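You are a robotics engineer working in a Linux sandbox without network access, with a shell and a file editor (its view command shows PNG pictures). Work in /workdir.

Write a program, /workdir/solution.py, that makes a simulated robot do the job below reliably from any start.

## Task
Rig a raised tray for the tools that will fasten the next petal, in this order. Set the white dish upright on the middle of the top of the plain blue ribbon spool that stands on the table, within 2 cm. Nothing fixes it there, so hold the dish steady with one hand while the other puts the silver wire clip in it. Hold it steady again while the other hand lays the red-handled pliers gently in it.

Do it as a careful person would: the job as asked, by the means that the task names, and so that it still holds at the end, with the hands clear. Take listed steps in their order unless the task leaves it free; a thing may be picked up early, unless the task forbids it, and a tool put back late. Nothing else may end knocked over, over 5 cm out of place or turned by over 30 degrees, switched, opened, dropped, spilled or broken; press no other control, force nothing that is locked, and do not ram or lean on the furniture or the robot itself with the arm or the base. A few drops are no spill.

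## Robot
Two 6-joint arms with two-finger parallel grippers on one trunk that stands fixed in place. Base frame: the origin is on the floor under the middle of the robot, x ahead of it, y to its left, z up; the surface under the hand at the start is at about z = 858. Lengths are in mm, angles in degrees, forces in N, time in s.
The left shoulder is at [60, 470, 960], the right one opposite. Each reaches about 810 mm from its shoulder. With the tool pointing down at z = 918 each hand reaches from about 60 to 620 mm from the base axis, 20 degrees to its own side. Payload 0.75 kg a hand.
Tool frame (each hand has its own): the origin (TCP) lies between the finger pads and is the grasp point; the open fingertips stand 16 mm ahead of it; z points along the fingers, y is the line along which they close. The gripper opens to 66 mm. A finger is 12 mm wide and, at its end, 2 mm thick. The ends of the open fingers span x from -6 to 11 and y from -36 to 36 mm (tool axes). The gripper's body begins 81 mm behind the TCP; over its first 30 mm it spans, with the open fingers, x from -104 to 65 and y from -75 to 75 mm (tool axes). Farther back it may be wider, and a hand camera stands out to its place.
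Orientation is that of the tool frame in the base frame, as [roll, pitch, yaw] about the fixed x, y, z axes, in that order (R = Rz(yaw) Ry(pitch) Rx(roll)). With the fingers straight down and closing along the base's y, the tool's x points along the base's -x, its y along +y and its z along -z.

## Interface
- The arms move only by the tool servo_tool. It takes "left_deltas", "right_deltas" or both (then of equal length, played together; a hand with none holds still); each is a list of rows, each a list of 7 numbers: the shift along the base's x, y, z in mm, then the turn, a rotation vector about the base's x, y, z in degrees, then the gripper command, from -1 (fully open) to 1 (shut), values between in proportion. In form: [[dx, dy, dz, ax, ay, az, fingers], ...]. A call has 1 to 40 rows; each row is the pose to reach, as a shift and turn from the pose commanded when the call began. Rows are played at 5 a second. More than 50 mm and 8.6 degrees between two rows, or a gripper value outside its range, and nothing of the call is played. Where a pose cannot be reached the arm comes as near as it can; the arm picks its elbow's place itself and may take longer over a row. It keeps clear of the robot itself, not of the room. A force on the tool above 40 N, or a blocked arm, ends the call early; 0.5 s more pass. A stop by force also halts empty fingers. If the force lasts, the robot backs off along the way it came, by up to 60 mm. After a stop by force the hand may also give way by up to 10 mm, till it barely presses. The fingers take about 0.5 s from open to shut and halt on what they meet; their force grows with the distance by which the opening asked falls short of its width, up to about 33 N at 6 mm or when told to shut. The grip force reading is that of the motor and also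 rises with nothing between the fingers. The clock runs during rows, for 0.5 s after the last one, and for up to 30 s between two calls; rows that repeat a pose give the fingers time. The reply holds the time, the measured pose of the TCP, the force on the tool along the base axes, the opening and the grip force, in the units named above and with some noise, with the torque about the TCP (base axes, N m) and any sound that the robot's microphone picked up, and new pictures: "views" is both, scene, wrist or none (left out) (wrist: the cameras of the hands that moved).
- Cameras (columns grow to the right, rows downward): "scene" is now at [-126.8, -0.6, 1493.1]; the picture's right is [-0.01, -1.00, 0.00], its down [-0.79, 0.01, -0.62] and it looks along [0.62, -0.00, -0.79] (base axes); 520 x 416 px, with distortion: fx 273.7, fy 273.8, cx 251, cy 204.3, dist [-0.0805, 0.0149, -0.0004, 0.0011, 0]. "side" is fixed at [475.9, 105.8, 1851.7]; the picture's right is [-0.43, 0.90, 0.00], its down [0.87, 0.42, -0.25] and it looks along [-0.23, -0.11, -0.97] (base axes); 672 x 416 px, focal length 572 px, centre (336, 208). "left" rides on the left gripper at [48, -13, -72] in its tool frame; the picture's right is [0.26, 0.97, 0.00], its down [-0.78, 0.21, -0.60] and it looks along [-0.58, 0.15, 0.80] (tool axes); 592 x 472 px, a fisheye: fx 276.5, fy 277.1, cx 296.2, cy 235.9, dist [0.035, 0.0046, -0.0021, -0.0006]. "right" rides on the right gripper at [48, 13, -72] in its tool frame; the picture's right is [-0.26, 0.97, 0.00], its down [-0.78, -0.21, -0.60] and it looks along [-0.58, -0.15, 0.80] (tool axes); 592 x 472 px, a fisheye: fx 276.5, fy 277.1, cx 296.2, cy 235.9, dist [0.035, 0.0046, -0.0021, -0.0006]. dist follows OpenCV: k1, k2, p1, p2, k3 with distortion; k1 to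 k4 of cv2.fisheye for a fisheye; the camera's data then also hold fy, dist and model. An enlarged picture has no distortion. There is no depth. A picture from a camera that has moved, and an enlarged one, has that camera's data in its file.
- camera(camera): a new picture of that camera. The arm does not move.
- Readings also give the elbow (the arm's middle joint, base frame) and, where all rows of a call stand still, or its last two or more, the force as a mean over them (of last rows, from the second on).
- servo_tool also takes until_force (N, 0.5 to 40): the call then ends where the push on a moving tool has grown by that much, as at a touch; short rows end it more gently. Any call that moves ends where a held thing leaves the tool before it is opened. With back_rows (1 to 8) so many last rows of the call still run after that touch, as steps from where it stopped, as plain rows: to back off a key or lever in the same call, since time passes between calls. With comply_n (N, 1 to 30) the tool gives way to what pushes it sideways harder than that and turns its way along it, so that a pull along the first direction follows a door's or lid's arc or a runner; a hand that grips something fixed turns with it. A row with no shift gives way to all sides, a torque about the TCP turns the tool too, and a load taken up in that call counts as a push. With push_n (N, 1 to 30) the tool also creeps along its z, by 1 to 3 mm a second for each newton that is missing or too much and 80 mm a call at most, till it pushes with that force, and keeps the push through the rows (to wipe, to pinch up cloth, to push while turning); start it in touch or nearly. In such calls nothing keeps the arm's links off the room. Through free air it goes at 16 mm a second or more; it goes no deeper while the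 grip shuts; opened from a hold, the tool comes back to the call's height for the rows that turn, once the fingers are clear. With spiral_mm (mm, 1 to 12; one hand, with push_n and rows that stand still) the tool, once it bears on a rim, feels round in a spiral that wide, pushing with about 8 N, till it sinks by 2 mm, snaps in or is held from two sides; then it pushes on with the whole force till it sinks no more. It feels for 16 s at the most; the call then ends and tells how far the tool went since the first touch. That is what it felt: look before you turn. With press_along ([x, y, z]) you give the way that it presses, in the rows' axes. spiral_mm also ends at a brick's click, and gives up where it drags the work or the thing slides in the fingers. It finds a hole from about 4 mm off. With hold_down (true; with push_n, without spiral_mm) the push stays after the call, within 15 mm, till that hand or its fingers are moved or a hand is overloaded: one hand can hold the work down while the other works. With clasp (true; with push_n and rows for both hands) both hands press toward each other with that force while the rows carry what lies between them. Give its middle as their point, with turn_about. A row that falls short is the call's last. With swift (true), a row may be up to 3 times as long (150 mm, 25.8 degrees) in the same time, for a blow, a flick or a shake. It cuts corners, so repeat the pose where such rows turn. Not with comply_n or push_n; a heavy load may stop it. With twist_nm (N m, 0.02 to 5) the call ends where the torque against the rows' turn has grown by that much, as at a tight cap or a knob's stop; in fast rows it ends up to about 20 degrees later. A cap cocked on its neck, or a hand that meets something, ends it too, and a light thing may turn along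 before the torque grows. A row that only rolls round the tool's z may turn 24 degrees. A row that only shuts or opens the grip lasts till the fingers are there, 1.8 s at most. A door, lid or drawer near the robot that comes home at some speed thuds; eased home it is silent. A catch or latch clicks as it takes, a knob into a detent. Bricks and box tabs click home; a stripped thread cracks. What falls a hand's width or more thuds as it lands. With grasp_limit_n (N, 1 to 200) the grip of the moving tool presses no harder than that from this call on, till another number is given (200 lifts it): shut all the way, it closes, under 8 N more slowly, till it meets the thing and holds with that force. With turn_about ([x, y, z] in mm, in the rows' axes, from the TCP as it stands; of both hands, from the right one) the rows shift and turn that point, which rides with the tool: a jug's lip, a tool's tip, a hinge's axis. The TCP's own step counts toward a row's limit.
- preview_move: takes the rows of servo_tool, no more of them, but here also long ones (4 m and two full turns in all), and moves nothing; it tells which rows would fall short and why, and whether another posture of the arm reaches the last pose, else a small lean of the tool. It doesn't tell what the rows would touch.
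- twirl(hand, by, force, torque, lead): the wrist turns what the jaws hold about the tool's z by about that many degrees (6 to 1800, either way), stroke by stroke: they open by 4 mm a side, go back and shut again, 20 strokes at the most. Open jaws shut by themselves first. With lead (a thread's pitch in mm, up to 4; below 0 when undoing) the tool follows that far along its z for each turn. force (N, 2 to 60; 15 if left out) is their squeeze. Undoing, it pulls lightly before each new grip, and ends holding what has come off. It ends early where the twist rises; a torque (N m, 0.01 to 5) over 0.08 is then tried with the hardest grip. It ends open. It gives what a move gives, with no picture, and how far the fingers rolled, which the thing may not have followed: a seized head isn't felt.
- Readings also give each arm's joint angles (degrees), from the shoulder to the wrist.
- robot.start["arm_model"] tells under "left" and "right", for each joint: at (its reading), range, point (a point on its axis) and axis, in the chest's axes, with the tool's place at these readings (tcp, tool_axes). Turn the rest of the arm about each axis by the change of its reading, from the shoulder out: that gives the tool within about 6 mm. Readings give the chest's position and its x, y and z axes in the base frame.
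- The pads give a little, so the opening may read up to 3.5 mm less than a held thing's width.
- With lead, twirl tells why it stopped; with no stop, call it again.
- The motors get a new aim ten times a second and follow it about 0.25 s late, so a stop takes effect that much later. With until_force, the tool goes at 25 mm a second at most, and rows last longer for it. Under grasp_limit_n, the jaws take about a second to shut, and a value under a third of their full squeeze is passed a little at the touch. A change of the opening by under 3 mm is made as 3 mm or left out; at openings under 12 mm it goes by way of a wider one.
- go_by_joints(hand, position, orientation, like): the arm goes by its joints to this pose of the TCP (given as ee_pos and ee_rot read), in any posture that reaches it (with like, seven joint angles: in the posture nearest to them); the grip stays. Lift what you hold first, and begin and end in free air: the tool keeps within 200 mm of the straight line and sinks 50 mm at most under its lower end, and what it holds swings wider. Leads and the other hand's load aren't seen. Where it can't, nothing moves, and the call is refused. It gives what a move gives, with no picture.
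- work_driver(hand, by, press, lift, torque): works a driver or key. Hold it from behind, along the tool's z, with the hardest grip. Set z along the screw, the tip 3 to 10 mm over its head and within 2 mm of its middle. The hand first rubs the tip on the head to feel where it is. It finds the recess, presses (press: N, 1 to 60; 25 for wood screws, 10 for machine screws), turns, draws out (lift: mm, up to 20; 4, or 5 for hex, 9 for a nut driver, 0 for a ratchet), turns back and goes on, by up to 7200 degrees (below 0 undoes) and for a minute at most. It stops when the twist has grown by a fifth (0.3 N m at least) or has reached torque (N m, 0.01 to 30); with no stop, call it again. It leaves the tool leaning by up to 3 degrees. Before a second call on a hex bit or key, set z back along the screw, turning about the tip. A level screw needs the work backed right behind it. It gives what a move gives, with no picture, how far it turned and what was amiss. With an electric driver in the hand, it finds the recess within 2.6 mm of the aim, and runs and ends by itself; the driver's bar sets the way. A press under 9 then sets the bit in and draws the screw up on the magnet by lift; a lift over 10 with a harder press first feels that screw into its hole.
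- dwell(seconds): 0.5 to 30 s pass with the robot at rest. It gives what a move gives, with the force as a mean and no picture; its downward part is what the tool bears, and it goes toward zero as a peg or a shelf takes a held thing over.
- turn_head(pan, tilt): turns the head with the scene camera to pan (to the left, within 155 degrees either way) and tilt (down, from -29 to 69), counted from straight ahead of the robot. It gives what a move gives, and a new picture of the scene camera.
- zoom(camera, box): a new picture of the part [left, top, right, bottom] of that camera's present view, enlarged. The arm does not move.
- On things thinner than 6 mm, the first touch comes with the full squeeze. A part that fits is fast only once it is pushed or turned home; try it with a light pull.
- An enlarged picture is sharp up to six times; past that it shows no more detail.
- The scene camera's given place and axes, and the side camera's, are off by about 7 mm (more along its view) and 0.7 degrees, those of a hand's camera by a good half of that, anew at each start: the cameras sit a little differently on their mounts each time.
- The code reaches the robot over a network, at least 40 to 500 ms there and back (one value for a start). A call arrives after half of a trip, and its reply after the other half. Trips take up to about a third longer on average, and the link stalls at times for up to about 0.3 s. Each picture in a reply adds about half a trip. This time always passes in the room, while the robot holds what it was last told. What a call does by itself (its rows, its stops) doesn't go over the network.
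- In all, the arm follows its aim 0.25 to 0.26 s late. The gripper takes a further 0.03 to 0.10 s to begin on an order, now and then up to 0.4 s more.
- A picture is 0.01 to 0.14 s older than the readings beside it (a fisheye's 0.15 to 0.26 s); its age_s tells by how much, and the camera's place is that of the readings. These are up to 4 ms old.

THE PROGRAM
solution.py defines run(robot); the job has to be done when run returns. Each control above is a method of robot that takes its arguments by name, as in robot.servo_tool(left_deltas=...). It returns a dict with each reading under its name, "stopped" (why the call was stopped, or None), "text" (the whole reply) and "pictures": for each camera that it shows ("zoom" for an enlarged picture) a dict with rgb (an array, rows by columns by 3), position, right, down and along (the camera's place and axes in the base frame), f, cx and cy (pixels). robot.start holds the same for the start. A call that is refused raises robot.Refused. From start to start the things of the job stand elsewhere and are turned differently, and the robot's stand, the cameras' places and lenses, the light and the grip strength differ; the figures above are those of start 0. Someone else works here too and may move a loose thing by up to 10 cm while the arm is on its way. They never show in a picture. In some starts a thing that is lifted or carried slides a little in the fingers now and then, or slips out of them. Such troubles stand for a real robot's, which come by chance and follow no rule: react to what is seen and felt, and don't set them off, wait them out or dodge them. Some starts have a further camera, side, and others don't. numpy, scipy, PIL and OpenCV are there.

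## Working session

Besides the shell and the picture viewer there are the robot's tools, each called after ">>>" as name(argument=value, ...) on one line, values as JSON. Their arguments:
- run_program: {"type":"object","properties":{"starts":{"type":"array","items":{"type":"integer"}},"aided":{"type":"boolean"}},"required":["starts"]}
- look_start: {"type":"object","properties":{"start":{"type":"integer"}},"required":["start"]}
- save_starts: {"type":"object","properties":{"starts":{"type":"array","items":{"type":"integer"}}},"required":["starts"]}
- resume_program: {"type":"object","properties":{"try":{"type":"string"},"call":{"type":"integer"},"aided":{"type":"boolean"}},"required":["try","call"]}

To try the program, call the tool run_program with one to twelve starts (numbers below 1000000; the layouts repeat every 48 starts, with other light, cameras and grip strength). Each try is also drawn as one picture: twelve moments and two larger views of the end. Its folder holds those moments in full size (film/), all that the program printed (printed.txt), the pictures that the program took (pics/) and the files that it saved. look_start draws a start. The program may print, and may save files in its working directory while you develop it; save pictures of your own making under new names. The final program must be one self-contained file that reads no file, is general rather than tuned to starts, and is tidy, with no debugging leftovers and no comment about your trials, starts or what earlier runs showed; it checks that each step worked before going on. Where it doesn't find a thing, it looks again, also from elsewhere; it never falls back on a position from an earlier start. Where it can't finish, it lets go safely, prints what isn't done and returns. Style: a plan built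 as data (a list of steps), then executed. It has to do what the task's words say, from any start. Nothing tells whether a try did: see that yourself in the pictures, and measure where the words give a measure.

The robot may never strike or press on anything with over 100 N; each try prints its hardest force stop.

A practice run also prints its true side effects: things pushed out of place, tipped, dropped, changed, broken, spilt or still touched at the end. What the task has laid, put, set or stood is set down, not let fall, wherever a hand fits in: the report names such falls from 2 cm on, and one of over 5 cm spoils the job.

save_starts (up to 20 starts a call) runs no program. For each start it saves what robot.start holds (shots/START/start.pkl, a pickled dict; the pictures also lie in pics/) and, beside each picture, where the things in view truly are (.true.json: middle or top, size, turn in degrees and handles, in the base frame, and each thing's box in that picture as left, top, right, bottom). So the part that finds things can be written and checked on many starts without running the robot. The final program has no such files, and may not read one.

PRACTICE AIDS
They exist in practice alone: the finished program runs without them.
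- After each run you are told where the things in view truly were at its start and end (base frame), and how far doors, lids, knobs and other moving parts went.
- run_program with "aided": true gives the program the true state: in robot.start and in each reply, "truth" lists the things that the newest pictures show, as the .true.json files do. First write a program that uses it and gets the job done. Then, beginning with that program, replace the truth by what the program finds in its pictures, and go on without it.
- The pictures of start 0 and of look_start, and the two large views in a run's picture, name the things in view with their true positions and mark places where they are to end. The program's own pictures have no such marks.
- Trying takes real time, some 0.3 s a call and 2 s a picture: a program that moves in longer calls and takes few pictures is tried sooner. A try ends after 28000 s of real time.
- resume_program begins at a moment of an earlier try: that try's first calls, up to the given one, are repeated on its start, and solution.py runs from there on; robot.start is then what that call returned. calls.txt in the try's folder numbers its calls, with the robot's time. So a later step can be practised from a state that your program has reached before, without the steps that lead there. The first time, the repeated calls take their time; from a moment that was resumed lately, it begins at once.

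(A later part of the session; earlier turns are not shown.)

```bash
cd /workdir && wc -l src/*.py && cat src/30_round.py
```

```text
  124 src/10_geometry.py
  119 src/20_view.py
  198 src/30_round.py
  128 src/40_tools.py
  338 src/50_arm.py
  255 src/60_plan.py
  226 src/70_room.py
  384 src/80_job.py
  109 src/dev_common.py
 1881 total
# ----------------------------------------------------------------------------
# Finding the spool and the dish: both have their origin in the middle of the foot
# ----------------------------------------------------------------------------
def circle_centres(plane, radius, count):
    """The likeliest middles of circles of about this radius in a map."""
    grey = cv2.GaussianBlur(brightness(plane.rgb), (0, 0), 1.0)
    gx, gy = np.gradient(grey)
    gain = plane.seen / (gx * gx + gy * gy + 0.012 ** 2)
    steps = np.arange(-int(1.2 * radius / plane.cell), int(1.2 * radius / plane.cell) + 1) * plane.cell
    x, y = np.meshgrid(steps, steps, indexing="ij")
    r = np.hypot(x, y) + 1e-6
    scores = []
    for scale in (0.94, 0.97, 1.0, 1.03, 1.06):
        ring = np.exp(-0.5 * ((r - radius * scale) / plane.cell) ** 2)
        ring /= ring.sum() * r * r
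        scores.append(sum(cv2.filter2D(a * gain, -1, b * ring, borderType=cv2.BORDER_CONSTANT)
                          for a, b in ((gx * gx - gy * gy, x * x - y * y), (2 * gx * gy, 2 * x * y))))
    score = np.max(scores, 0)
    return [plane.points[ij] for ij in plane.peaks(score, count, 14.0) if score[ij] > 0.2]


def ring_outline(radius, height, normals):
    """Points of a level circle, their outward directions, and their tangents."""
    return np.stack([normals * radius + UP * height, normals, np.cross(UP, normals)], 1)


def spool_outline(eye):
    """Edges of the spool as seen from `eye` (in its own frame)."""
    normals = heading(np.arange(0.0, 360.0, 4.0))
    facing = (normals @ eye - SPOOL_RADIUS) / np.linalg.norm(eye)
    return np.concatenate([ring_outline(SPOOL_RADIUS, 0.0, normals[facing > 0.03]),
                           ring_outline(SPOOL_RADIUS, SPOOL_HEIGHT - SPOOL_FLANGE, normals[facing > 0.03]),
                           ring_outline(SPOOL_RADIUS, SPOOL_HEIGHT, normals[facing < 0.0]),
                           ring_outline(SPOOL_BORE, SPOOL_HEIGHT, normals[::3]) * [[1], [-1], [1]]])


def dish_outline(eye):
    """The rim, and the belly of the wall where it shows beyond that."""
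    normals = heading(np.arange(0.0, 360.0, 3.0))
    rim, belly = ((radius - normals @ eye) / (eye[2] - height)
                  for radius, height in ((DISH_RADIUS, DISH_HEIGHT), (BELLY_RADIUS, BELLY_HEIGHT)))
    return np.concatenate([ring_outline(DISH_RADIUS, DISH_HEIGHT, normals),
                           ring_outline(BELLY_RADIUS, BELLY_HEIGHT, normals[belly > rim + 0.02])])


def dish_hull(dish):
    ring = heading(np.arange(0.0, 360.0, 15.0))
    return dish.apply(np.vstack([ring * (radius + 1.5) + UP * height for radius, height in (
        (DISH_RADIUS, DISH_HEIGHT), (BELLY_RADIUS, BELLY_HEIGHT), (0.7 * DISH_RADIUS, 0.0))]))


def outline_normals(view, pose, edges):
    """The outward directions of an outline in the picture."""
    at, out, along = (view.project(pose.apply(edges[:, 0] + step)) for step in (0.0, edges[:, 1], edges[:, 2]))
    normals = unit((along - at)[:, ::-1] * [1, -1])
    return normals * np.sign(np.sum(normals * (out - at), 1))[:, None]


def fit_outline(view, pose, outline, tilt_slack=4.0, searches=(7.0, 4.0, 2.5, 1.3, 1.3)):
    """Move `pose` till its outline lies on edges of the picture. Returns it and the share that does."""
    slack = np.array([30.0, 30.0, 30.0, tilt_slack, tilt_slack, 0.0])
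    grey = cv2.GaussianBlur(view.rgb.mean(-1), (0, 0), 0.7)
    pixel = view.pixel_size(pose.p)
    change = np.zeros(6)
    for search in searches:
        now = pose.nudged(change)
        edges = outline(now.inverse().apply(view.pose.p))
        if len(edges) < 12:
            return pose, 0.0
        points = edges[:, 0]
        at, normals = view.project(now.apply(points)), outline_normals(view, now, edges)
        reach = max(search / pixel, 2.0)
        steps = np.arange(-reach - 1.0, reach + 1.25, 0.25)
        profile, seen = view.read(at[:, None] + steps[:, None] * normals[:, None], grey)
        drop = (profile[:, :-8] - profile[:, 8:]) / (profile.max(1, keepdims=True) + 12.0)
        strength = np.maximum(drop, -0.5 * drop)
        best = np.argmax(strength * np.exp(-0.5 * (steps[4:-4] / reach) ** 2), 1)
        weight = np.clip(strength[np.arange(len(best)), best] / 0.04 - 0.3, 0.0, 1.0) * seen.all(1)
        found = at + steps[4:-4][best][:, None] * normals
        spread = max(0.15 * reach, 0.4)

        def misses(x):
            return np.sum((view.project(pose.nudged(x * slack).apply(points)) - found) * normals, 1)

        def residuals(x):
            miss = misses(x) / spread
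            return np.r_[weight * np.sign(miss) * np.sqrt(np.log1p(miss * miss)), 0.5 * x]

        x = least_squares(residuals, change / np.maximum(slack, 1e-9), max_nfev=15).x
        change = x * slack
    hit = (np.abs(misses(x)) < max(0.5 / pixel, 0.7)) & (weight > 0.3)
    return pose.nudged(change), float(hit.sum() / max(seen.all(1).sum(), 0.65 * len(hit)))


def edge_field(view):
    """Thin edges, weak and strong alike, as vectors at twice the angle of their normals."""
    down, right = np.gradient(cv2.GaussianBlur(np.log(view.rgb + 25.0), (0, 0), 1.0), axis=(0, 1))
    field = np.dstack([np.mean(right * right - down * down, -1), np.mean(2.0 * right * down, -1)])
    slope = np.sqrt(np.linalg.norm(field, axis=-1))
    ridge = (slope > 1.08 * cv2.GaussianBlur(slope, (0, 0), 1.5)) & (view.free > 0)
    return field * (ridge / (slope ** 2 + 0.008 ** 2))[..., None]


def seek_outline(view, expected, outline, reach, tilt_slack):
    """Poses about `reach` mm around the expected one at which an outline follows edges, with the share that does."""
    edges = outline(expected.inverse().apply(view.pose.p))[::2]
    if len(edges) < 8:
        return []
    points = expected.apply(edges[:, 0])
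    middle = upright(points.mean(0))
    normals = outline_normals(view, expected, edges)
    doubled = np.c_[normals[:, 0] ** 2 - normals[:, 1] ** 2, 2.0 * normals[:, 0] * normals[:, 1]]
    slack = np.array([reach, reach, reach, tilt_slack, tilt_slack, 1e-6])
    field, pixel, chance = edge_field(view), view.pixel_size(middle.p), np.random.default_rng(0)

    def rate(changes, image):
        flat = changes.reshape(-1, 1, 6)
        moved = points + flat[..., :3] + np.cross(np.radians(flat[..., 3:]), points - middle.p)
        scores = np.mean(np.sum(view.read(view.project(moved), image)[0] * doubled, -1), -1)
        return scores.reshape(changes.shape[:-1]) * np.exp(-0.02 * np.sum((changes / slack) ** 2, -1))

    changes = chance.normal(size=(100, 60, 6)) * slack
    for blur, kept in ((2.2, 100), (1.4, 40), (0.8, 16), (0.4, 8)):
        image = cv2.GaussianBlur(field, (0, 0), max(blur / pixel, 0.7))
        for _ in range(4):
            scores = rate(changes, image)
            best = changes[np.arange(len(scores)), scores.argmax(1)][np.argsort(-scores.max(1))[:kept]]
            steps = chance.normal(size=(len(best), 1200 // len(best), 6)) * np.minimum(blur, slack / 2)
            changes = best[:, None] + steps * np.linspace(0.0, 1.0, steps.shape[1])[:, None]
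    distinct = [change for i, change in enumerate(best) if np.all(np.abs(best[:i] - change).max(1) > 2.0)]
    return [fit_outline(view, middle.nudged(change) @ middle.inverse() @ expected, outline, tilt_slack, (1.5, 1.0))
            for change in distinct[:3]]


def colours_on(view, pose, points):
    colours, seen = view.read(view.project(pose.apply(points))[None])
    return colours[seen]


def shows_ribbon(view, pose):
    facing = azimuth(pose.inverse().apply(view.pose.p)) + np.arange(-45.0, 46.0, 9.0)
    wall = np.concatenate([heading(facing) * (SPOOL_RADIUS - 2.0) + UP * z for z in (16.0, 26.0, 36.0)])
    colours = colours_on(view, pose, wall)
    return len(colours) > 6 and blueness(colours).mean() > 0.2


def shows_china(view, pose):
    """Whether the inside of a dish here would look white."""
    normals = heading(np.arange(0.0, 360.0, 10.0))
    colours = colours_on(view, pose, np.concatenate([normals * r + UP * DISH_HEIGHT for r in (30.0, 45.0)]))
    if len(colours) < 20:
        return False
    light = np.percentile(colours, 70, 0)
    return light.mean() > 70.0 and np.ptp(light) < 0.3 * light.max()


def find_round(views, frame, half, radius, height, outline, looks_right):
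    """The best-fitting round thing whose foot stands on the plane of `frame`, or None."""
    lift = frame.R[:, 2] * height
    best, best_share = None, 0.5
    for middle in circle_centres(Map(views, frame.shifted(lift), half, 1.5), radius, 4):
        guess = Pose(middle - lift, frame.R)
        view = most_central(views, middle)
        if looks_right(view, guess):
            pose, share = fit_outline(view, guess, outline)
            if share > best_share and abs((pose.p - guess.p) @ frame.R[:, 2]) < 28.0:
                best, best_share = pose, share
    return best


def find_bare_spool(views, frame, half):
    return find_round(views, frame, half, SPOOL_RADIUS, SPOOL_HEIGHT, spool_outline, shows_ribbon)


def find_dish(views, frame, half):
    return find_round(views, frame, half, DISH_RADIUS, DISH_HEIGHT, dish_outline, shows_china)


def follow(view, expected, reach, tilt_slack, outline, least):
    """A round thing about `reach` mm from where it is expected, with at least this share of its outline, or None."""
    unmoved = fit_outline(view, expected, outline, tilt_slack / 4.0, (1.5, 1.0))
    rated = [(share - 0.08 * np.linalg.norm(pose.p - expected.p) / reach, pose)
             for pose, share in [unmoved] + seek_outline(view, expected, outline, reach, tilt_slack)
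             if share > least and np.linalg.norm(pose.p - expected.p) < 3.5 * reach
             and np.linalg.norm(expected.way_to(pose)[3:]) < 3.0 * tilt_slack]
    return max(rated, key=lambda pair: pair[0])[1] if rated else None


def follow_dish(view, expected, reach, tilt_slack, least=0.55):
    return follow(view, expected, reach, tilt_slack, dish_outline, least)


def follow_spool_under(view, dish, expected, reach):
    view = view.without([dish_hull(dish)])
    spool = follow(view, expected, reach, 1.0, spool_outline, 0.25)
    return spool if spool is not None and shows_ribbon(view, spool) else None
```

```bash
cd /workdir && cat src/80_job.py
```

```text
# ----------------------------------------------------------------------------
# The steps of the job
# ----------------------------------------------------------------------------
CENTRED_WITHIN = (9.0, 12.5, 17.0)  # with no, one and both tools in the dish: each hold may shift it a little
IN_SIGHT = np.array([15.0, 0.0, 75.0])  # where, in the tool's frame, the open hand sees the whole dish


class Job:
    def __init__(self, robot):
        self.link = Link(robot)
        self.arms = left, right = Arm(self.link, "left"), Arm(self.link, "right")
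        left.other, right.other = right, left
        self.room = Room(self.link, self.arms)
        self.offered = set()  # tools that have been brought over the dish
        self.detours = {CLIP.name: 0, PLIERS.name: 0}
        self.lying = self.move = self.lay_gauge = None
        self.variations = cycle((0.0, 0.0, 20.0, -20.0, 40.0))  # turns of the hand, so that a new try is a new view
        self.contents = NO_BALLS  # the tool that was laid last

    # -- What is done --------------------------------------------------------
    def dish_is_set(self):
        room = self.room
        return room.stacked and room.dish.tilt < 8.0 and level_distance(room.dish.p, room.spool.p) < 28.0

    def dish_is_centred(self):
        return level_distance(self.room.dish.p, self.room.spool.p) < CENTRED_WITHIN[len(self.offered)]

    def is_in_dish(self, tool):
        """The pliers may hide the clip, but they are only laid once that has been seen in the dish."""
        room = self.room
        if tool.name not in self.offered or not room.stacked:
            return False
        view = room.close_up(room.dish.p + UP * 20.0, 110.0)
        return shows_pliers_in(view, room.dish) or tool is CLIP and shows_clip_in(view, room.dish)

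    # -- Gauging the hands ---------------------------------------------------
    def gauge_hand(self, arm):
        """Learn how a hand and its camera truly stand, from two looks at the spool."""
        room = self.room
        top = room.spool.p + UP * SPOOL_HEIGHT
        toward = azimuth(arm.shoulder - top)
        axes = tool_axes(toward + 180.0 + next(self.variations), 30.0, toward)
        arm.set_opening(FULL_OPENING)
        sights = []
        for aside in (-40.0, 40.0, 0.0):
            if len(sights) < 2:
                room.travel(arm, facing(arm, top, [0.0, aside * arm.side, 105.0], axes))
                view = arm.look()
                spool = find_bare_spool([view], room.spool, 90.0)
                sights += [(arm.pose, view, spool)] if spool else []
        if len(sights) < 2:
            raise Trouble(f"the {arm.name} hand does not see the spool")
        hands, views, spools = zip(*sights)
        change = arm.gauge_camera(hands, views)
        first, last = (spool.shifted(hand.R @ change) for hand, spool in zip(hands, spools))
        if max(level_distance(first.p, last.p), level_distance(last.p, room.spool.p) / 4.0) > 12.0:
            raise Trouble("the spool is not where it was")
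        step = hands[1].p - hands[0].p
        arm.correct(last, room.spool, wrap(azimuth(step) - azimuth(step + first.p - last.p)))
        room.travel(arm, rest_pose(arm))
        before = room.spool
        if not room.spot_spool() or level_distance(before.p, room.spool.p) > 5.0:
            raise Trouble("the spool is not where it was")
        arm.gauged = True

    def gauge_hands(self):
        for arm in self.arms:
            if not arm.gauged and not self.room.stacked:
                self.gauge_hand(arm)

    # -- The dish ------------------------------------------------------------
    def sight_dish(self, arm, view):
        """Bring an arm's idea of where the standing dish is in line with its camera."""
        room = self.room
        seen = follow_dish(view, room.dish, 11.0, 4.0)
        if seen is None:
            raise Trouble("the dish is not where it was")
        if not room.stacked:
            room.dish = on_table(seen.p)
        arm.correct(seen, room.dish)

    def pinch_dish(self, arm, pinch):
        room, grip = self.room, dish_grip(pinch)
        arm.failures.append(room.dish @ grip)
        arm.set_opening(DISH_OPENING)
        room.travel(arm, raised(arm, (room.dish @ grip).backed(45.0), 22.0))
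        self.sight_dish(arm, arm.look())
        arm.move((room.dish @ grip).backed(34.0), 10.0)
        self.sight_dish(arm, arm.look())
        pose = room.dish @ grip
        arm.way_out = off_the_wall(pose)
        arm.move(pose.backed(24.0), 6.0)
        arm.settle(pose.backed(24.0), 2.0)
        arm.move(pose, 5.0)
        arm.settle(pose, 2.5)
        arm.relax()
        arm.shut()
        if not 0.7 < arm.opening < 9.0:
            raise Trouble(f"the {arm.name} hand missed the wall of the dish")
        arm.failures.pop()

    def dish_in_hand(self, arm, view):
        """Check that the dish is still held, and see how it sits in the fingers."""
        expected = arm.pose @ arm.load.pose
        seen = follow_dish(view, expected, 7.0, 5.0)
        if arm.opening < 0.7 or not (seen or shows_china(view, expected)):
            raise Trouble("the dish is not in the fingers")
        arm.load = arm.load._replace(pose=arm.pose.inverse() @ (seen or expected))

    def take_dish(self):
        room = self.room
        self.move = move = plan_dish(self.arms, room.dish, room.spool)
        if move.arm is None:
            raise Trouble("the dish is out of reach")
        arm = move.arm
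        self.pinch_dish(arm, move.pinch)
        arm.load, room.dish = Load(move.grip.inverse(), DISH_BALLS, arm.pose), None
        arm.move(raised(arm, arm.pose, 26.0), 8.0)
        self.dish_in_hand(arm, arm.look())

    def set_dish(self):
        room, arm = self.room, self.move.arm

        def hand_pose(rise):
            top = on_table(room.spool.p, self.move.goal.yaw, SPOOL_HEIGHT + rise)
            return top @ arm.load.pose.inverse()

        arm.failures.append(hand_pose(0.0))
        for _ in range(3):
            room.travel(arm, raised(arm, hand_pose(0.0), 22.0))
            view = arm.look()
            self.dish_in_hand(arm, view)
            seen = follow_spool_under(view, arm.pose @ arm.load.pose, room.spool, 9.0)
            if seen is not None:
                break
            room.travel(arm, raised(arm, arm.load.home, 26.0))
            if not room.spot_spool():
                raise Trouble("the spool is not where it was")
        else:
            raise Trouble("the spool is not under the dish")
        arm.correct(upright(seen.p), room.spool)
        arm.move(hand_pose(12.0), 6.0)
        arm.settle(hand_pose(12.0), 2.0)
        view = arm.look()
        self.dish_in_hand(arm, view)
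        seen = follow_spool_under(view, arm.pose @ arm.load.pose, room.spool, 5.0)
        if seen is None:
            raise Trouble("the spool is not under the dish")
        arm.correct(upright(seen.p), room.spool)
        if not arm.lower(hand_pose(0.0), 7.0, 22.0):
            raise Trouble("the spool does not take the dish")
        arm.failures.pop()
        arm.load, room.dish = None, room.spool.shifted(UP * SPOOL_HEIGHT)
        arm.way_out = off_the_wall(arm.pose)

    def centre_dish(self):
        """Slide the dish to the middle of the spool."""
        room = self.room
        move = plan_slide(self.arms, room.dish, self.contents)
        if move.merit == -np.inf:
            raise Trouble("the dish is out of reach")
        self.pinch_dish(move.arm, move.pinch)
        centred = room.spool.shifted(UP * SPOOL_HEIGHT)
        move.arm.move(move.arm.pose.shifted(centred.p - room.dish.p + UP), 3.0)
        room.dish, move.arm.way_out = centred, off_the_wall(move.arm.pose)

    def hold_dish(self):
        """The free hand takes hold of the dish, once the hand with the tool is out of its way."""
        room, arm = self.room, self.move.arm
        hold = room.dish @ dish_grip(self.move.pinch)
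        needs = np.vstack([arm.other.balls(pose) for pose in (hold, raised(arm.other, hold.backed(45.0), 60.0))])
        room.travel(arm, room.waiting_place(arm, self.move.goal @ self.move.grip, needs))
        self.pinch_dish(arm.other, self.move.pinch)

    def release_dish(self):
        for arm in self.arms:
            if arm.way_out is not None and arm.load is None:
                arm.open_gently(DISH_OPENING)
                arm.move(arm.way_out, 6.0)
                arm.way_out = None

    # -- The tools -----------------------------------------------------------
    def choose_way(self, tool):
        """Find the tool and settle on a way into the dish, first putting it down more handily if need be."""
        room = self.room
        self.lying = room.search(tool.name, partial(room.find_on_table, tool))
        planner = ToolPlanner(self.arms, tool, room.spool, room.dish)
        self.move = planner.direct(self.lying)
        if self.move.merit < -7.0 and self.detours[tool.name] < 3:
            views = [view.without(room.hulls()) for view in room.overview]
            detour = planner.detour(self.lying, bare_spots(views))
            if detour.merit > self.move.merit + 3.0:
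                self.move = detour
                self.take_tool(tool)
                self.put_down(detour.arm, detour.goal @ detour.grip)
                detour.arm.failures.pop()
                self.detours[tool.name] += 1
                room.survey()
                return self.choose_way(tool)
        if self.move.arm is None:
            raise Trouble(f"no hand can take the {tool.name} to the dish")

    def gauge_at_dish(self):
        """While it is still empty, learn how the hand truly stands in the posture in which it will lay the tool down."""
        room, arm = self.room, self.move.arm
        axes = (self.move.goal @ self.move.grip).R
        arm.set_opening(FULL_OPENING)
        room.travel(arm, facing(arm, room.dish.p + UP * DISH_HEIGHT, IN_SIGHT, axes))
        self.sight_dish(arm, arm.look())
        self.lay_gauge = arm.true_shift, arm.true_turn

    def sight_tool(self, arm, tool):
        """See from close by where the tool lies. Returns whether it was recognised."""
        expected = self.lying
        seen = tool.find([arm.look().without(self.room.hulls())], on_table(expected.p), 95.0)
        if seen is None:
            return False
        if tool is CLIP and abs(wrap(seen.yaw - expected.yaw)) > 90.0:
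            seen = seen @ turned(UP * 180.0)
        if level_distance(seen.p, expected.p) > 45.0 or abs(wrap(seen.yaw - expected.yaw)) > 22.0:
            raise Trouble(f"something has moved the {tool.name}")
        arm.true_shift = arm.true_shift + UP * (TABLE + tool.half_height - seen.p[2])
        self.lying = on_table(seen.p, seen.yaw, tool.half_height)
        if self.room.gap_to_things(arm.balls(self.lying @ self.move.grip, tool.openings[0])) < -4.0:
            raise Trouble(f"there is no room to take the {tool.name} this way")
        return True

    def touch_table(self, arm, pose):
        """Bring the fingertips down to the table, under a pose of the hand."""
        pose = pose.shifted(UP * (TABLE - fingertip_height(pose, arm.opening)))
        if not arm.lower(pose, 11.0, 28.0):
            raise Trouble(f"the {arm.name} hand does not feel the table")
        arm.true_shift = arm.true_shift + UP * np.clip(pose.p[2] - arm.pose.p[2], -8.0, 14.0)

    def take_tool(self, tool):
        room, arm, grip = self.room, self.move.arm, self.move.grip
        arm.failures.append(self.lying @ grip)
        arm.set_opening(FULL_OPENING)
        room.travel(arm, raised(arm, self.lying @ grip, 65.0))
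        if not self.sight_tool(arm, tool):
            raise Trouble(f"the {arm.name} hand does not see the {tool.name}")
        arm.set_opening(tool.openings[0])
        for _ in range(3):
            arm.move((self.lying @ grip).shifted(UP * 30.0), 10.0)
            self.sight_tool(arm, tool)
            arm.way_out = (self.lying @ grip).shifted(UP * 32.0)
            self.touch_table(arm, self.lying @ grip)
            self.sight_tool(arm, tool)
            miss = (self.lying.inverse() @ arm.pose).way_to(grip)
            across = unit(grip.R[:, 1] * [1.0, 1.0, 0.0])
            along = np.cross(across, UP)
            if abs(miss[:3] @ along) < 5.0 and abs(miss[:3] @ across) < 7.0 and miss[2] > -7.0 and abs(miss[5]) < 9.0:
                break
        else:
            raise Trouble(f"the fingers do not get round the {tool.name}")
        for opening in tool.openings[1:]:
            arm.set_opening(opening)
            arm.touch_down(12.0)
        arm.shut()
        if not tool.widths[0] < arm.opening < tool.widths[1]:
            raise Trouble(f"the {arm.name} hand missed the {tool.name}")
        in_hand = grip.shifted(-along * (miss[:3] @ along)).inverse()
        arm.load, arm.way_out = Load(in_hand, tool.balls, arm.pose), None
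        arm.move(raised(arm, arm.pose, 32.0), 8.0)
        self.tool_in_hand(arm, tool, arm.look())

    def tool_in_hand(self, arm, tool, view):
        """Check that the tool is still held, and see how the pliers sit in the fingers."""
        if not tool.widths[0] < arm.opening < tool.widths[1]:
            raise Trouble(f"the {arm.name} hand has lost the {tool.name}")
        if tool is PLIERS:
            seen, match = fit_pliers(view, arm.pose @ arm.load.pose, [4.0, 4.0, 4.0, 3.0, 3.0, 3.0])
            if match < 0.75:
                raise Trouble("the pliers do not sit in the fingers as they should")
            arm.load = arm.load._replace(pose=arm.pose.inverse() @ seen)

    def lay_tool(self, tool):
        room, arm, goal = self.room, self.move.arm, self.move.goal
        clear = room.dish.p[2] + DISH_HEIGHT - lowest(place_balls(goal, tool.balls))

        def hand_pose():
            planned = goal @ self.move.grip
            return planned.shifted(goal.p - (planned @ arm.load.pose).p)

        self.offered.add(tool.name)
        arm.true_shift, arm.true_turn = self.lay_gauge
        room.travel(arm, raised(arm, hand_pose(), clear + 22.0))
        view = arm.look()
        self.tool_in_hand(arm, tool, view)
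        view.hide(arm.shape()[len(arm.balls()):] + [0, 0, 0, 3.0])
        seen = follow_dish(view, room.dish, 3.0, 1.5, 0.35)
        if seen is not None:
            arm.correct(upright(seen.p), room.dish)
        arm.way_out = raised(arm, hand_pose(), clear + 15.0)
        arm.move(raised(arm, hand_pose(), clear + 4.0), 6.0)
        arm.lower(hand_pose(), 17.0, 30.0)
        arm.failures.pop()
        arm.load, self.contents = None, place_balls(goal, tool.balls)
        arm.open_gently(max(tool.release, arm.opening + 10.0))
        arm.move(arm.way_out, 6.0)
        arm.way_out = None
        room.travel(arm, rest_pose(arm))

    def put_down(self, arm, pose):
        """Set what the hand carries down at a pose of the hand, and let go of it."""
        self.room.travel(arm, raised(arm, pose, 28.0))
        arm.lower(pose, 12.0, 30.0)
        arm.load = None
        arm.open_gently(min(arm.opening + 22.0, FULL_OPENING))
        arm.move(raised(arm, arm.pose.backed(10.0), 30.0), 8.0)
        arm.way_out = None

    def let_go_safely(self):
        """After trouble: put back what is still carried, then free both hands, the one at the dish last."""
        for arm in 2 * sorted(self.arms, key=lambda arm: (arm.load is None, arm.opening < 9.0)):
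            try:
                if arm.load and arm.opening > 0.7:
                    if arm.way_out is not None:
                        arm.move(arm.way_out, 6.0)
                    self.put_down(arm, arm.load.home)
                elif arm.load:
                    arm.load = None
                    arm.move(raised(arm, arm.pose, 40.0), 8.0)
                elif arm.way_out is not None:
                    if arm.opening > 0.7:
                        arm.open_gently(min(arm.opening + 17.0, FULL_OPENING) if arm.grip > 0.9 else arm.opening)
                    arm.move(arm.way_out, 6.0)
                arm.way_out = None
                if arm.other.load:
                    self.room.travel(arm, rest_pose(arm))
            except Trouble as trouble:
                print(f"While letting go: {trouble}.")


# ----------------------------------------------------------------------------
# The plan
# ----------------------------------------------------------------------------
Stage = namedtuple("Stage", "aim is_done steps")
PLAN = [
    Stage("the dish stands on the spool", Job.dish_is_set, [
        Job.gauge_hands,
        Job.take_dish,
        Job.set_dish,
        Job.release_dish]),
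    Stage("the dish is on the spool's middle", Job.dish_is_centred, [
        Job.centre_dish,
        Job.release_dish]),
    Stage("the clip is in the dish", partial(Job.is_in_dish, tool=CLIP), [
        partial(Job.choose_way, tool=CLIP),
        Job.gauge_at_dish,
        partial(Job.take_tool, tool=CLIP),
        Job.hold_dish,
        partial(Job.lay_tool, tool=CLIP),
        Job.release_dish]),
    Stage("the pliers lie in the dish", partial(Job.is_in_dish, tool=PLIERS), [
        partial(Job.choose_way, tool=PLIERS),
        Job.gauge_at_dish,
        partial(Job.take_tool, tool=PLIERS),
        Job.hold_dish,
        partial(Job.lay_tool, tool=PLIERS),
        Job.release_dish]),
]
ROUNDS = 14


def run(robot):
    """Look what is done, work through the first stage that is not, and so on till all are."""
    job = Job(robot)
    to_do = PLAN
    for rounds_left in range(ROUNDS, -1, -1):
        try:
            job.room.survey()
            to_do = list(dropwhile(lambda stage: stage.is_done(job), PLAN))
            if not to_do or not rounds_left:
                break
            for step in to_do[0].steps:
                step(job)
        except Trouble as trouble:
            print(f"Trouble: {trouble}.")
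            job.let_go_safely()
    for stage in to_do:
        print(f"Not done: {stage.aim}.")
    if not to_do:
        print("Done: the dish stands on the spool with the clip and the pliers in it.")
```

```bash
cd /workdir && cat src/10_geometry.py src/20_view.py src/40_tools.py
```

```text
from collections import namedtuple
from copy import copy
from functools import partial
from itertools import cycle, dropwhile, product

import cv2
import numpy as np
from scipy.ndimage import map_coordinates
from scipy.optimize import least_squares, minimize
from scipy.spatial.distance import cdist
from scipy.spatial.transform import Rotation

# ----------------------------------------------------------------------------
# Sizes (mm) and geometry
# ----------------------------------------------------------------------------
TABLE = 858.0
WORK_MIDDLE, WORK_HALF = np.array([410.0, 0.0, TABLE]), np.array([200.0, 470.0])
SPOOL_RADIUS, SPOOL_HEIGHT, SPOOL_FLANGE, SPOOL_BORE = 50.0, 68.0, 2.0, 12.8
DISH_RADIUS, DISH_HEIGHT, DISH_FLOOR, BELLY_RADIUS, BELLY_HEIGHT = 55.0, 33.0, 4.0, 51.3, 17.8
FINGERTIP, PAD_MIDDLE, FULL_OPENING = 16.0, 2.5, 66.0

UP = np.array([0.0, 0.0, 1.0])
TOOL_DOWN = np.diag([-1.0, 1.0, -1.0])


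class Trouble(Exception):
    """A step did not work out."""


class Strain(Trouble):
    """A move was stopped for the force on the tool."""


def turn(vector):
    """Rotation matrix of a rotation vector in degrees."""
    return Rotation.from_rotvec(np.radians(vector)).as_matrix()


def turn_vector(matrix):
    return np.degrees(Rotation.from_matrix(matrix).as_rotvec())


def turn_between(a, b):
    """Shortest rotation vector that takes the unit vector a to b."""
    axis = np.cross(a, b)
    size = np.linalg.norm(axis)
    return axis / max(size, 1e-9) * np.degrees(np.arctan2(size, np.dot(a, b)))


def heading(degrees):
    """Level unit vector(s) at the given azimuth(s)."""
    a = np.radians(degrees)
    return np.stack([np.cos(a), np.sin(a), np.zeros_like(a)], -1)


def azimuth(vector):
    return np.degrees(np.arctan2(vector[1], vector[0]))


def wrap(degrees):
    return (degrees + 180.0) % 360.0 - 180.0


def unit(vectors):
    return vectors / np.maximum(np.linalg.norm(vectors, axis=-1, keepdims=True), 1e-9)


def level_distance(a, b):
    return float(np.hypot(a[0] - b[0], a[1] - b[1]))


class Pose(namedtuple("Pose", "p R")):
    """Position and axes (columns of R) of a frame."""

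    def __matmul__(self, other):
        return Pose(self.p + self.R @ other.p, self.R @ other.R)

    def inverse(self):
        return Pose(-self.R.T @ self.p, self.R.T)

    def apply(self, points):
        return np.asarray(points, float) @ self.R.T + self.p

    def shifted(self, shift):
        return Pose(self.p + shift, self.R)

    def backed(self, distance):
        """The frame drawn back along its own z."""
        return self.shifted(-distance * self.R[:, 2])

    def nudged(self, change):
        """The frame after a shift and a turn about its origin, given as six numbers."""
        return Pose(self.p + change[:3], turn(change[3:]) @ self.R)

    def way_to(self, other):
        """The six numbers that nudge this frame onto another."""
        return np.r_[other.p - self.p, turn_vector(other.R @ self.R.T)]

    @property
    def yaw(self):
        return float(azimuth(self.R[:, 0]))

    @property
    def tilt(self):
        return float(np.degrees(np.arccos(np.clip(self.R[2, 2], -1.0, 1.0))))


def upright(position, yaw=0.0):
    return Pose(np.asarray(position, float), turn(UP * yaw))


def on_table(position, yaw=0.0, height=0.0):
    return upright([position[0], position[1], TABLE + height], yaw)


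def turned(vector):
    return Pose(np.zeros(3), turn(vector))


def tool_axes(yaw, lean=0.0, toward=0.0):
    """Fingers down at this yaw, then the wrist leant toward an azimuth."""
    return turn(heading(toward + 90.0) * lean) @ turn(UP * yaw) @ TOOL_DOWN


# ----------------------------------------------------------------------------
# Pictures
# ----------------------------------------------------------------------------
class View:
    """A picture with its camera; `correction` maps the camera's given frame to the room."""

    def __init__(self, picture, correction=None):
        self.rgb = np.asarray(picture["rgb"], np.float32)
        self.free = np.full(self.rgb.shape[:2], 255, np.uint8)
        u, _, vt = np.linalg.svd(np.array([picture[k] for k in ("right", "down", "along")], float).T)
        self.pose = Pose(np.array(picture["position"], float), u @ vt)
        if correction is not None:
            self.pose = correction @ self.pose
        self.focal = np.array([picture["f"], picture.get("fy", picture["f"])], float)
        self.centre = np.array([picture["cx"], picture["cy"]], float)
        self.model = picture.get("model")
        self.dist = picture.get("dist")

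    def project(self, points):
        x, y, z = np.moveaxis((np.asarray(points, float) - self.pose.p) @ self.pose.R, -1, 0)
        k = self.dist
        if self.model == "fisheye":
            r = np.hypot(x, y) + 1e-9
            t = np.minimum(np.arctan2(r, z), 1.6)
            gain = t * np.polyval([k[3], k[2], k[1], k[0], 1.0], t * t) / r
            a, b = x * gain, y * gain
        else:
            z = np.maximum(z, 1.0)
            a, b = x / z, y / z
            if self.model == "radial":
                r2 = np.minimum(a * a + b * b, 4.0)
                gain = np.polyval([k[4], k[1], k[0], 1.0], r2)
                a, b = (a * gain + 2 * k[2] * a * b + k[3] * (r2 + 2 * a * a),
                        b * gain + 2 * k[3] * a * b + k[2] * (r2 + 2 * b * b))
        return np.stack([a, b], -1) * self.focal + self.centre

    def pixel_size(self, points):
        return np.linalg.norm(points - self.pose.p, axis=-1) / self.focal[0]

    def cover(self, points):
        """Mark the hull of these points as not seen."""
        corners = np.clip(self.project(points), -5e3, 5e3).astype(np.int32)
        cv2.fillConvexPoly(self.free, cv2.convexHull(corners), 0)

    def hide(self, balls):
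        """Mark what lies behind these balls (x, y, z, radius) as not seen."""
        for *middle, radius in balls:
            ray = np.array(middle) - self.pose.p
            if ray @ self.pose.R[:, 2] > radius:
                across = turn(turn_between(UP, unit(ray)))
                self.cover(middle + radius * heading(np.arange(0, 360, 30)) @ across.T)

    def without(self, hulls):
        """A copy of the view in which these hulls are not seen."""
        view = copy(self)
        view.free = self.free.copy()
        for points in hulls:
            view.cover(points)
        return view

    def read(self, pixels, image=None):
        """Colours at a grid of pixels, and which of them are seen."""
        pixels = np.ascontiguousarray(pixels, np.float32)
        values = cv2.remap(self.rgb if image is None else image, pixels, None, cv2.INTER_LINEAR,
                           borderMode=cv2.BORDER_REPLICATE)
        return values, cv2.remap(self.free, pixels, None, cv2.INTER_LINEAR) > 250


class Map:
    """What some views show of a plane (the x-y plane of `frame`), on a grid of `cell` mm."""

    def __init__(self, views, frame, half, cell):
        xs, ys = (np.arange(-h, h + cell, cell) for h in np.broadcast_to(half, 2))
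        self.frame, self.cell = frame, cell
        self.points = frame.apply(np.stack(np.meshgrid(xs, ys, [0.0], indexing="ij"), -1)[:, :, 0])
        total = np.zeros(self.points.shape, np.float32)
        weight = np.zeros(total.shape[:2], np.float32)
        for view in views:
            blur = 0.4 * cell / view.pixel_size(frame.p)
            image = cv2.GaussianBlur(view.rgb, (0, 0), blur) if blur > 0.5 else view.rgb
            colours, seen = view.read(view.project(self.points), image)
            share = np.minimum(cv2.distanceTransform(seen.astype(np.uint8), cv2.DIST_L1, 3), 30.0)
            total += colours * share[..., None]
            weight += share
        self.rgb = total / np.maximum(weight, 1e-6)[..., None]
        self.seen = cv2.erode((weight > 0).astype(np.uint8), np.ones((5, 5), np.uint8)) > 0

    def peaks(self, score, count, spacing):
        """Grid indices of the highest well-separated scores."""
        score = score.copy()
        reach = int(spacing / self.cell)
        for _ in range(count):
            i, j = np.unravel_index(np.argmax(score), score.shape)
            yield i, j
            score[max(i - reach, 0):i + reach + 1, max(j - reach, 0):j + reach + 1] = -np.inf


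def most_central(views, point):
    return min(views, key=lambda view: np.linalg.norm(view.project(point) - np.array(view.free.shape[::-1]) / 2))


def onto_level(view, point, height):
    """Where the line of sight to a point passes this height."""
    ray = point - view.pose.p
    return point + ray * (height - point[2]) / ray[2]


def brightness(rgb):
    return np.log(rgb.mean(-1) + 12.0)


def blueness(rgb):
    return np.clip(4.0 * (rgb[..., 2] - rgb[..., :2].max(-1)) / (rgb[..., 2] + 15.0) - 0.6, 0.0, 1.0)


def redness(rgb):
    return np.clip(4.0 * (rgb[..., 0] - rgb[..., 1:].max(-1)) / (rgb[..., 0] + 20.0) - 0.7, 0.0, 1.0)


# ----------------------------------------------------------------------------
# Finding the clip and the pliers: origin at the hinge, x toward the jaws
# ----------------------------------------------------------------------------
CLIP_HALF_HEIGHT, PLIERS_HALF_HEIGHT, PLIERS_NOSE, HANDLE_RADIUS = 5.5, 6.5, 36.0, 5.3
WIRE_LINE = np.array([(-29, 7.2), (0, 3.9), (0, 0), (0, 3.9), (25.5, 4.5), (31.5, 0)], float)
HANDLE_LINE = np.array([(-10, 15.5), (-10, 9), (-19, 10.3), (-29, 13.5), (-39, 19.5), (-49, 26.5),
                        (-58, 29.5), (-68, 30.3), (-78, 31)], float)


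def rod_cover(line, radius, x, y, softness):
    """How far points of a tool's plane are covered by a rod along this line or its mirror image, from 0 to 1."""
    points = np.stack([x, np.abs(y)], -1)[..., None, :] - line[:-1]
    runs = np.diff(line, axis=0)
    share = np.clip(np.sum(points * runs, -1) / np.sum(runs * runs, -1), 0.0, 1.0)
    distance = np.linalg.norm(points - share[..., None] * runs, axis=-1).min(-1)
    return 0.5 + 0.5 * np.tanh((radius - distance) / softness)


wire_cover = partial(rod_cover, WIRE_LINE, 2.2)
handle_cover = partial(rod_cover, HANDLE_LINE, HANDLE_RADIUS)


def matches(plane, image, cover, reach, softness, count):
    """The poses, with their scores, at which a shape covers most of a map's image and has least of it around."""
    steps = np.arange(-int(reach / plane.cell), int(reach / plane.cell) + 1) * plane.cell
    x, y = np.meshgrid(steps, steps, indexing="ij")
    best, best_yaw = np.full(image.shape, -np.inf), np.zeros(image.shape)
    for yaw in np.arange(0.0, 360.0, 6.0):
        c, s, _ = heading(yaw)
        inside, near = (cover(c * x + s * y, c * y - s * x, blur) for blur in (softness, 6.0 * softness))
        around = np.maximum(near - inside - 0.05, 0.0)
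        score = cv2.filter2D(image, -1, inside / inside.sum() - around / around.sum(), borderType=cv2.BORDER_CONSTANT)
        best_yaw[score > best] = yaw
        best = np.maximum(best, score)
    return [(Pose(plane.points[ij], plane.frame.R @ turn(UP * best_yaw[ij])), float(best[ij]))
            for ij in plane.peaks(best, count, reach / 2)]


def fit_pliers(view, pose, slack):
    """Move the pliers till their handles cover the picture's red.

    `slack` is how far the pose may be off in its six degrees of freedom. Returns the pose and the match.
    """
    lines = np.c_[HANDLE_LINE, np.zeros(len(HANDLE_LINE))] * np.array([[[1.0, 1.0, 1.0]], [[1.0, -1.0, 1.0]]])

    def distances(values, pixels):
        """How far, in mm, these pixels lie outside the handles."""
        points = pose.nudged(values * slack).apply(lines)
        ends, sizes = view.project(points), view.pixel_size(points)
        runs, offsets = np.diff(ends, axis=1), pixels[:, None, None] - ends[:, :-1]
        share = np.clip(np.sum(offsets * runs, -1) / (np.sum(runs * runs, -1) + 1e-9), 0.0, 1.0)
        apart = np.linalg.norm(offsets - share[..., None] * runs, axis=-1) * (sizes[:, :-1] + share * np.diff(sizes))
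        return apart.min((1, 2)) - HANDLE_RADIUS

    red, pixel = redness(view.rgb), view.pixel_size(pose.apply([-40.0, 0.0, 0.0]))
    change = np.zeros(6)
    for softness, spacing in ((5.0, 3.0), (2.5, 2.0), (1.0, 1.2)):
        step = max(round(spacing / pixel), 1)
        pixels = np.argwhere(view.free[::step, ::step])[:, ::-1] * step
        ends = view.project(pose.nudged(change * slack).apply(lines.reshape(-1, 3)))
        pixels = pixels[np.all((pixels > ends.min(0) - 25.0 / pixel) & (pixels < ends.max(0) + 25.0 / pixel), 1)]
        pixels = pixels[distances(change, pixels) < 3.0 + 2.0 * softness]
        found = cv2.GaussianBlur(red, (0, 0), max(0.8 * softness / pixel, 0.5))[pixels[:, 1], pixels[:, 0]]

        def cover(values):
            return 0.5 - 0.5 * np.tanh(distances(values, pixels) / softness)

        change = least_squares(lambda values: np.r_[(cover(values) - found) * step * pixel / 2.0, 0.3 * values],
                               change, max_nfev=12).x
    match = found @ cover(change) / (np.linalg.norm(found) * np.linalg.norm(cover(change)) + 1e-9)
    return pose.nudged(change * slack), float(match)


def find_pliers(views, frame, half):
    """The pliers lying on the plane of `frame`, or None."""
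    plane = Map(views, frame.shifted(frame.R[:, 2] * PLIERS_HALF_HEIGHT), half, 2.5)
    [(guess, score)] = matches(plane, redness(plane.rgb) * plane.seen, handle_cover, 100.0, 2.0, 1)
    if score < 0.15:
        return None
    view = most_central(views, guess.apply([-30.0, 0.0, 0.0]))
    pose, match = fit_pliers(view, guess, [8.0, 8.0, 10.0 if view.model == "fisheye" else 0.0, 0.0, 0.0, 8.0])
    return pose if match > 0.85 else None


def wire_map(plane):
    """How much each cell stands out from its surroundings as thin colourless wire does, from 0 to 1."""
    size = int(11.0 / plane.cell) | 1
    ground = cv2.medianBlur(np.clip(plane.rgb, 0, 255).astype(np.uint8), size).astype(np.float32)
    difference = np.abs(plane.rgb - ground).mean(-1) / (ground.mean(-1) + 25.0)
    coloured = cv2.dilate(np.maximum(redness(plane.rgb), blueness(plane.rgb)), np.ones((size, size), np.uint8))
    return np.clip(difference / 0.25 - 0.15, 0.0, 1.0) * plane.seen * (coloured < 0.6)


def clip_likeness(plane, wire, pose):
    """By how much each quarter of a clip at this pose, as far as it is seen, stands out from the ground beside it."""
    x, y, _ = np.moveaxis(pose.inverse().apply(plane.points), -1, 0)
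    near = (np.abs(x) < 50.0) & (np.abs(y) < 22.0) & plane.seen
    x, y, wire = x[near], y[near], wire[near]
    inside = wire_cover(x, y, 1.0)
    quarters = [inside * (end * x > 6.0) * (side * y > 0.0) for end, side in product((-1, 1), repeat=2)]
    seen = [np.average(wire, weights=part) for part in quarters if part.sum() * plane.cell ** 2 > 30.0]
    beside = (np.abs(x) > 37.0) | (np.abs(y) > 13.0)
    return min(seen) - 2.0 * wire[beside].mean() if len(seen) > 2 and beside.any() else 0.0


def find_clip(views, frame, half):
    """The clip lying on the plane of `frame`, or None."""
    plane = Map(views, frame.shifted(frame.R[:, 2] * CLIP_HALF_HEIGHT), half, 1.0)
    wire = wire_map(plane)
    rated = [(score + clip_likeness(plane, wire, pose), pose) for pose, score in matches(plane, wire, wire_cover, 44.0, 1.2, 6)]
    merit, pose = max(rated, key=lambda pair: pair[0])
    return pose if merit > 0.42 else None


def shows_clip_in(view, dish):
    """Whether there is wire on the dish's white floor."""
    plane = Map([view], dish.shifted(UP * (DISH_FLOOR + CLIP_HALF_HEIGHT)), 60.0, 0.7)
    inside = np.linalg.norm(plane.points - plane.frame.p, axis=-1) < 30.0
    return float(np.sum(wire_map(plane) * inside)) * plane.cell ** 2 > 40.0


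def shows_pliers_in(view, dish):
    """Whether the pliers' handles begin well inside the dish's rim."""
    plane = Map([view], dish.shifted(UP * DISH_HEIGHT), 60.0, 1.0)
    inside = np.linalg.norm(plane.points - plane.frame.p, axis=-1) < 44.0
    return float(np.sum(redness(plane.rgb) * inside)) * plane.cell ** 2 > 250.0
```

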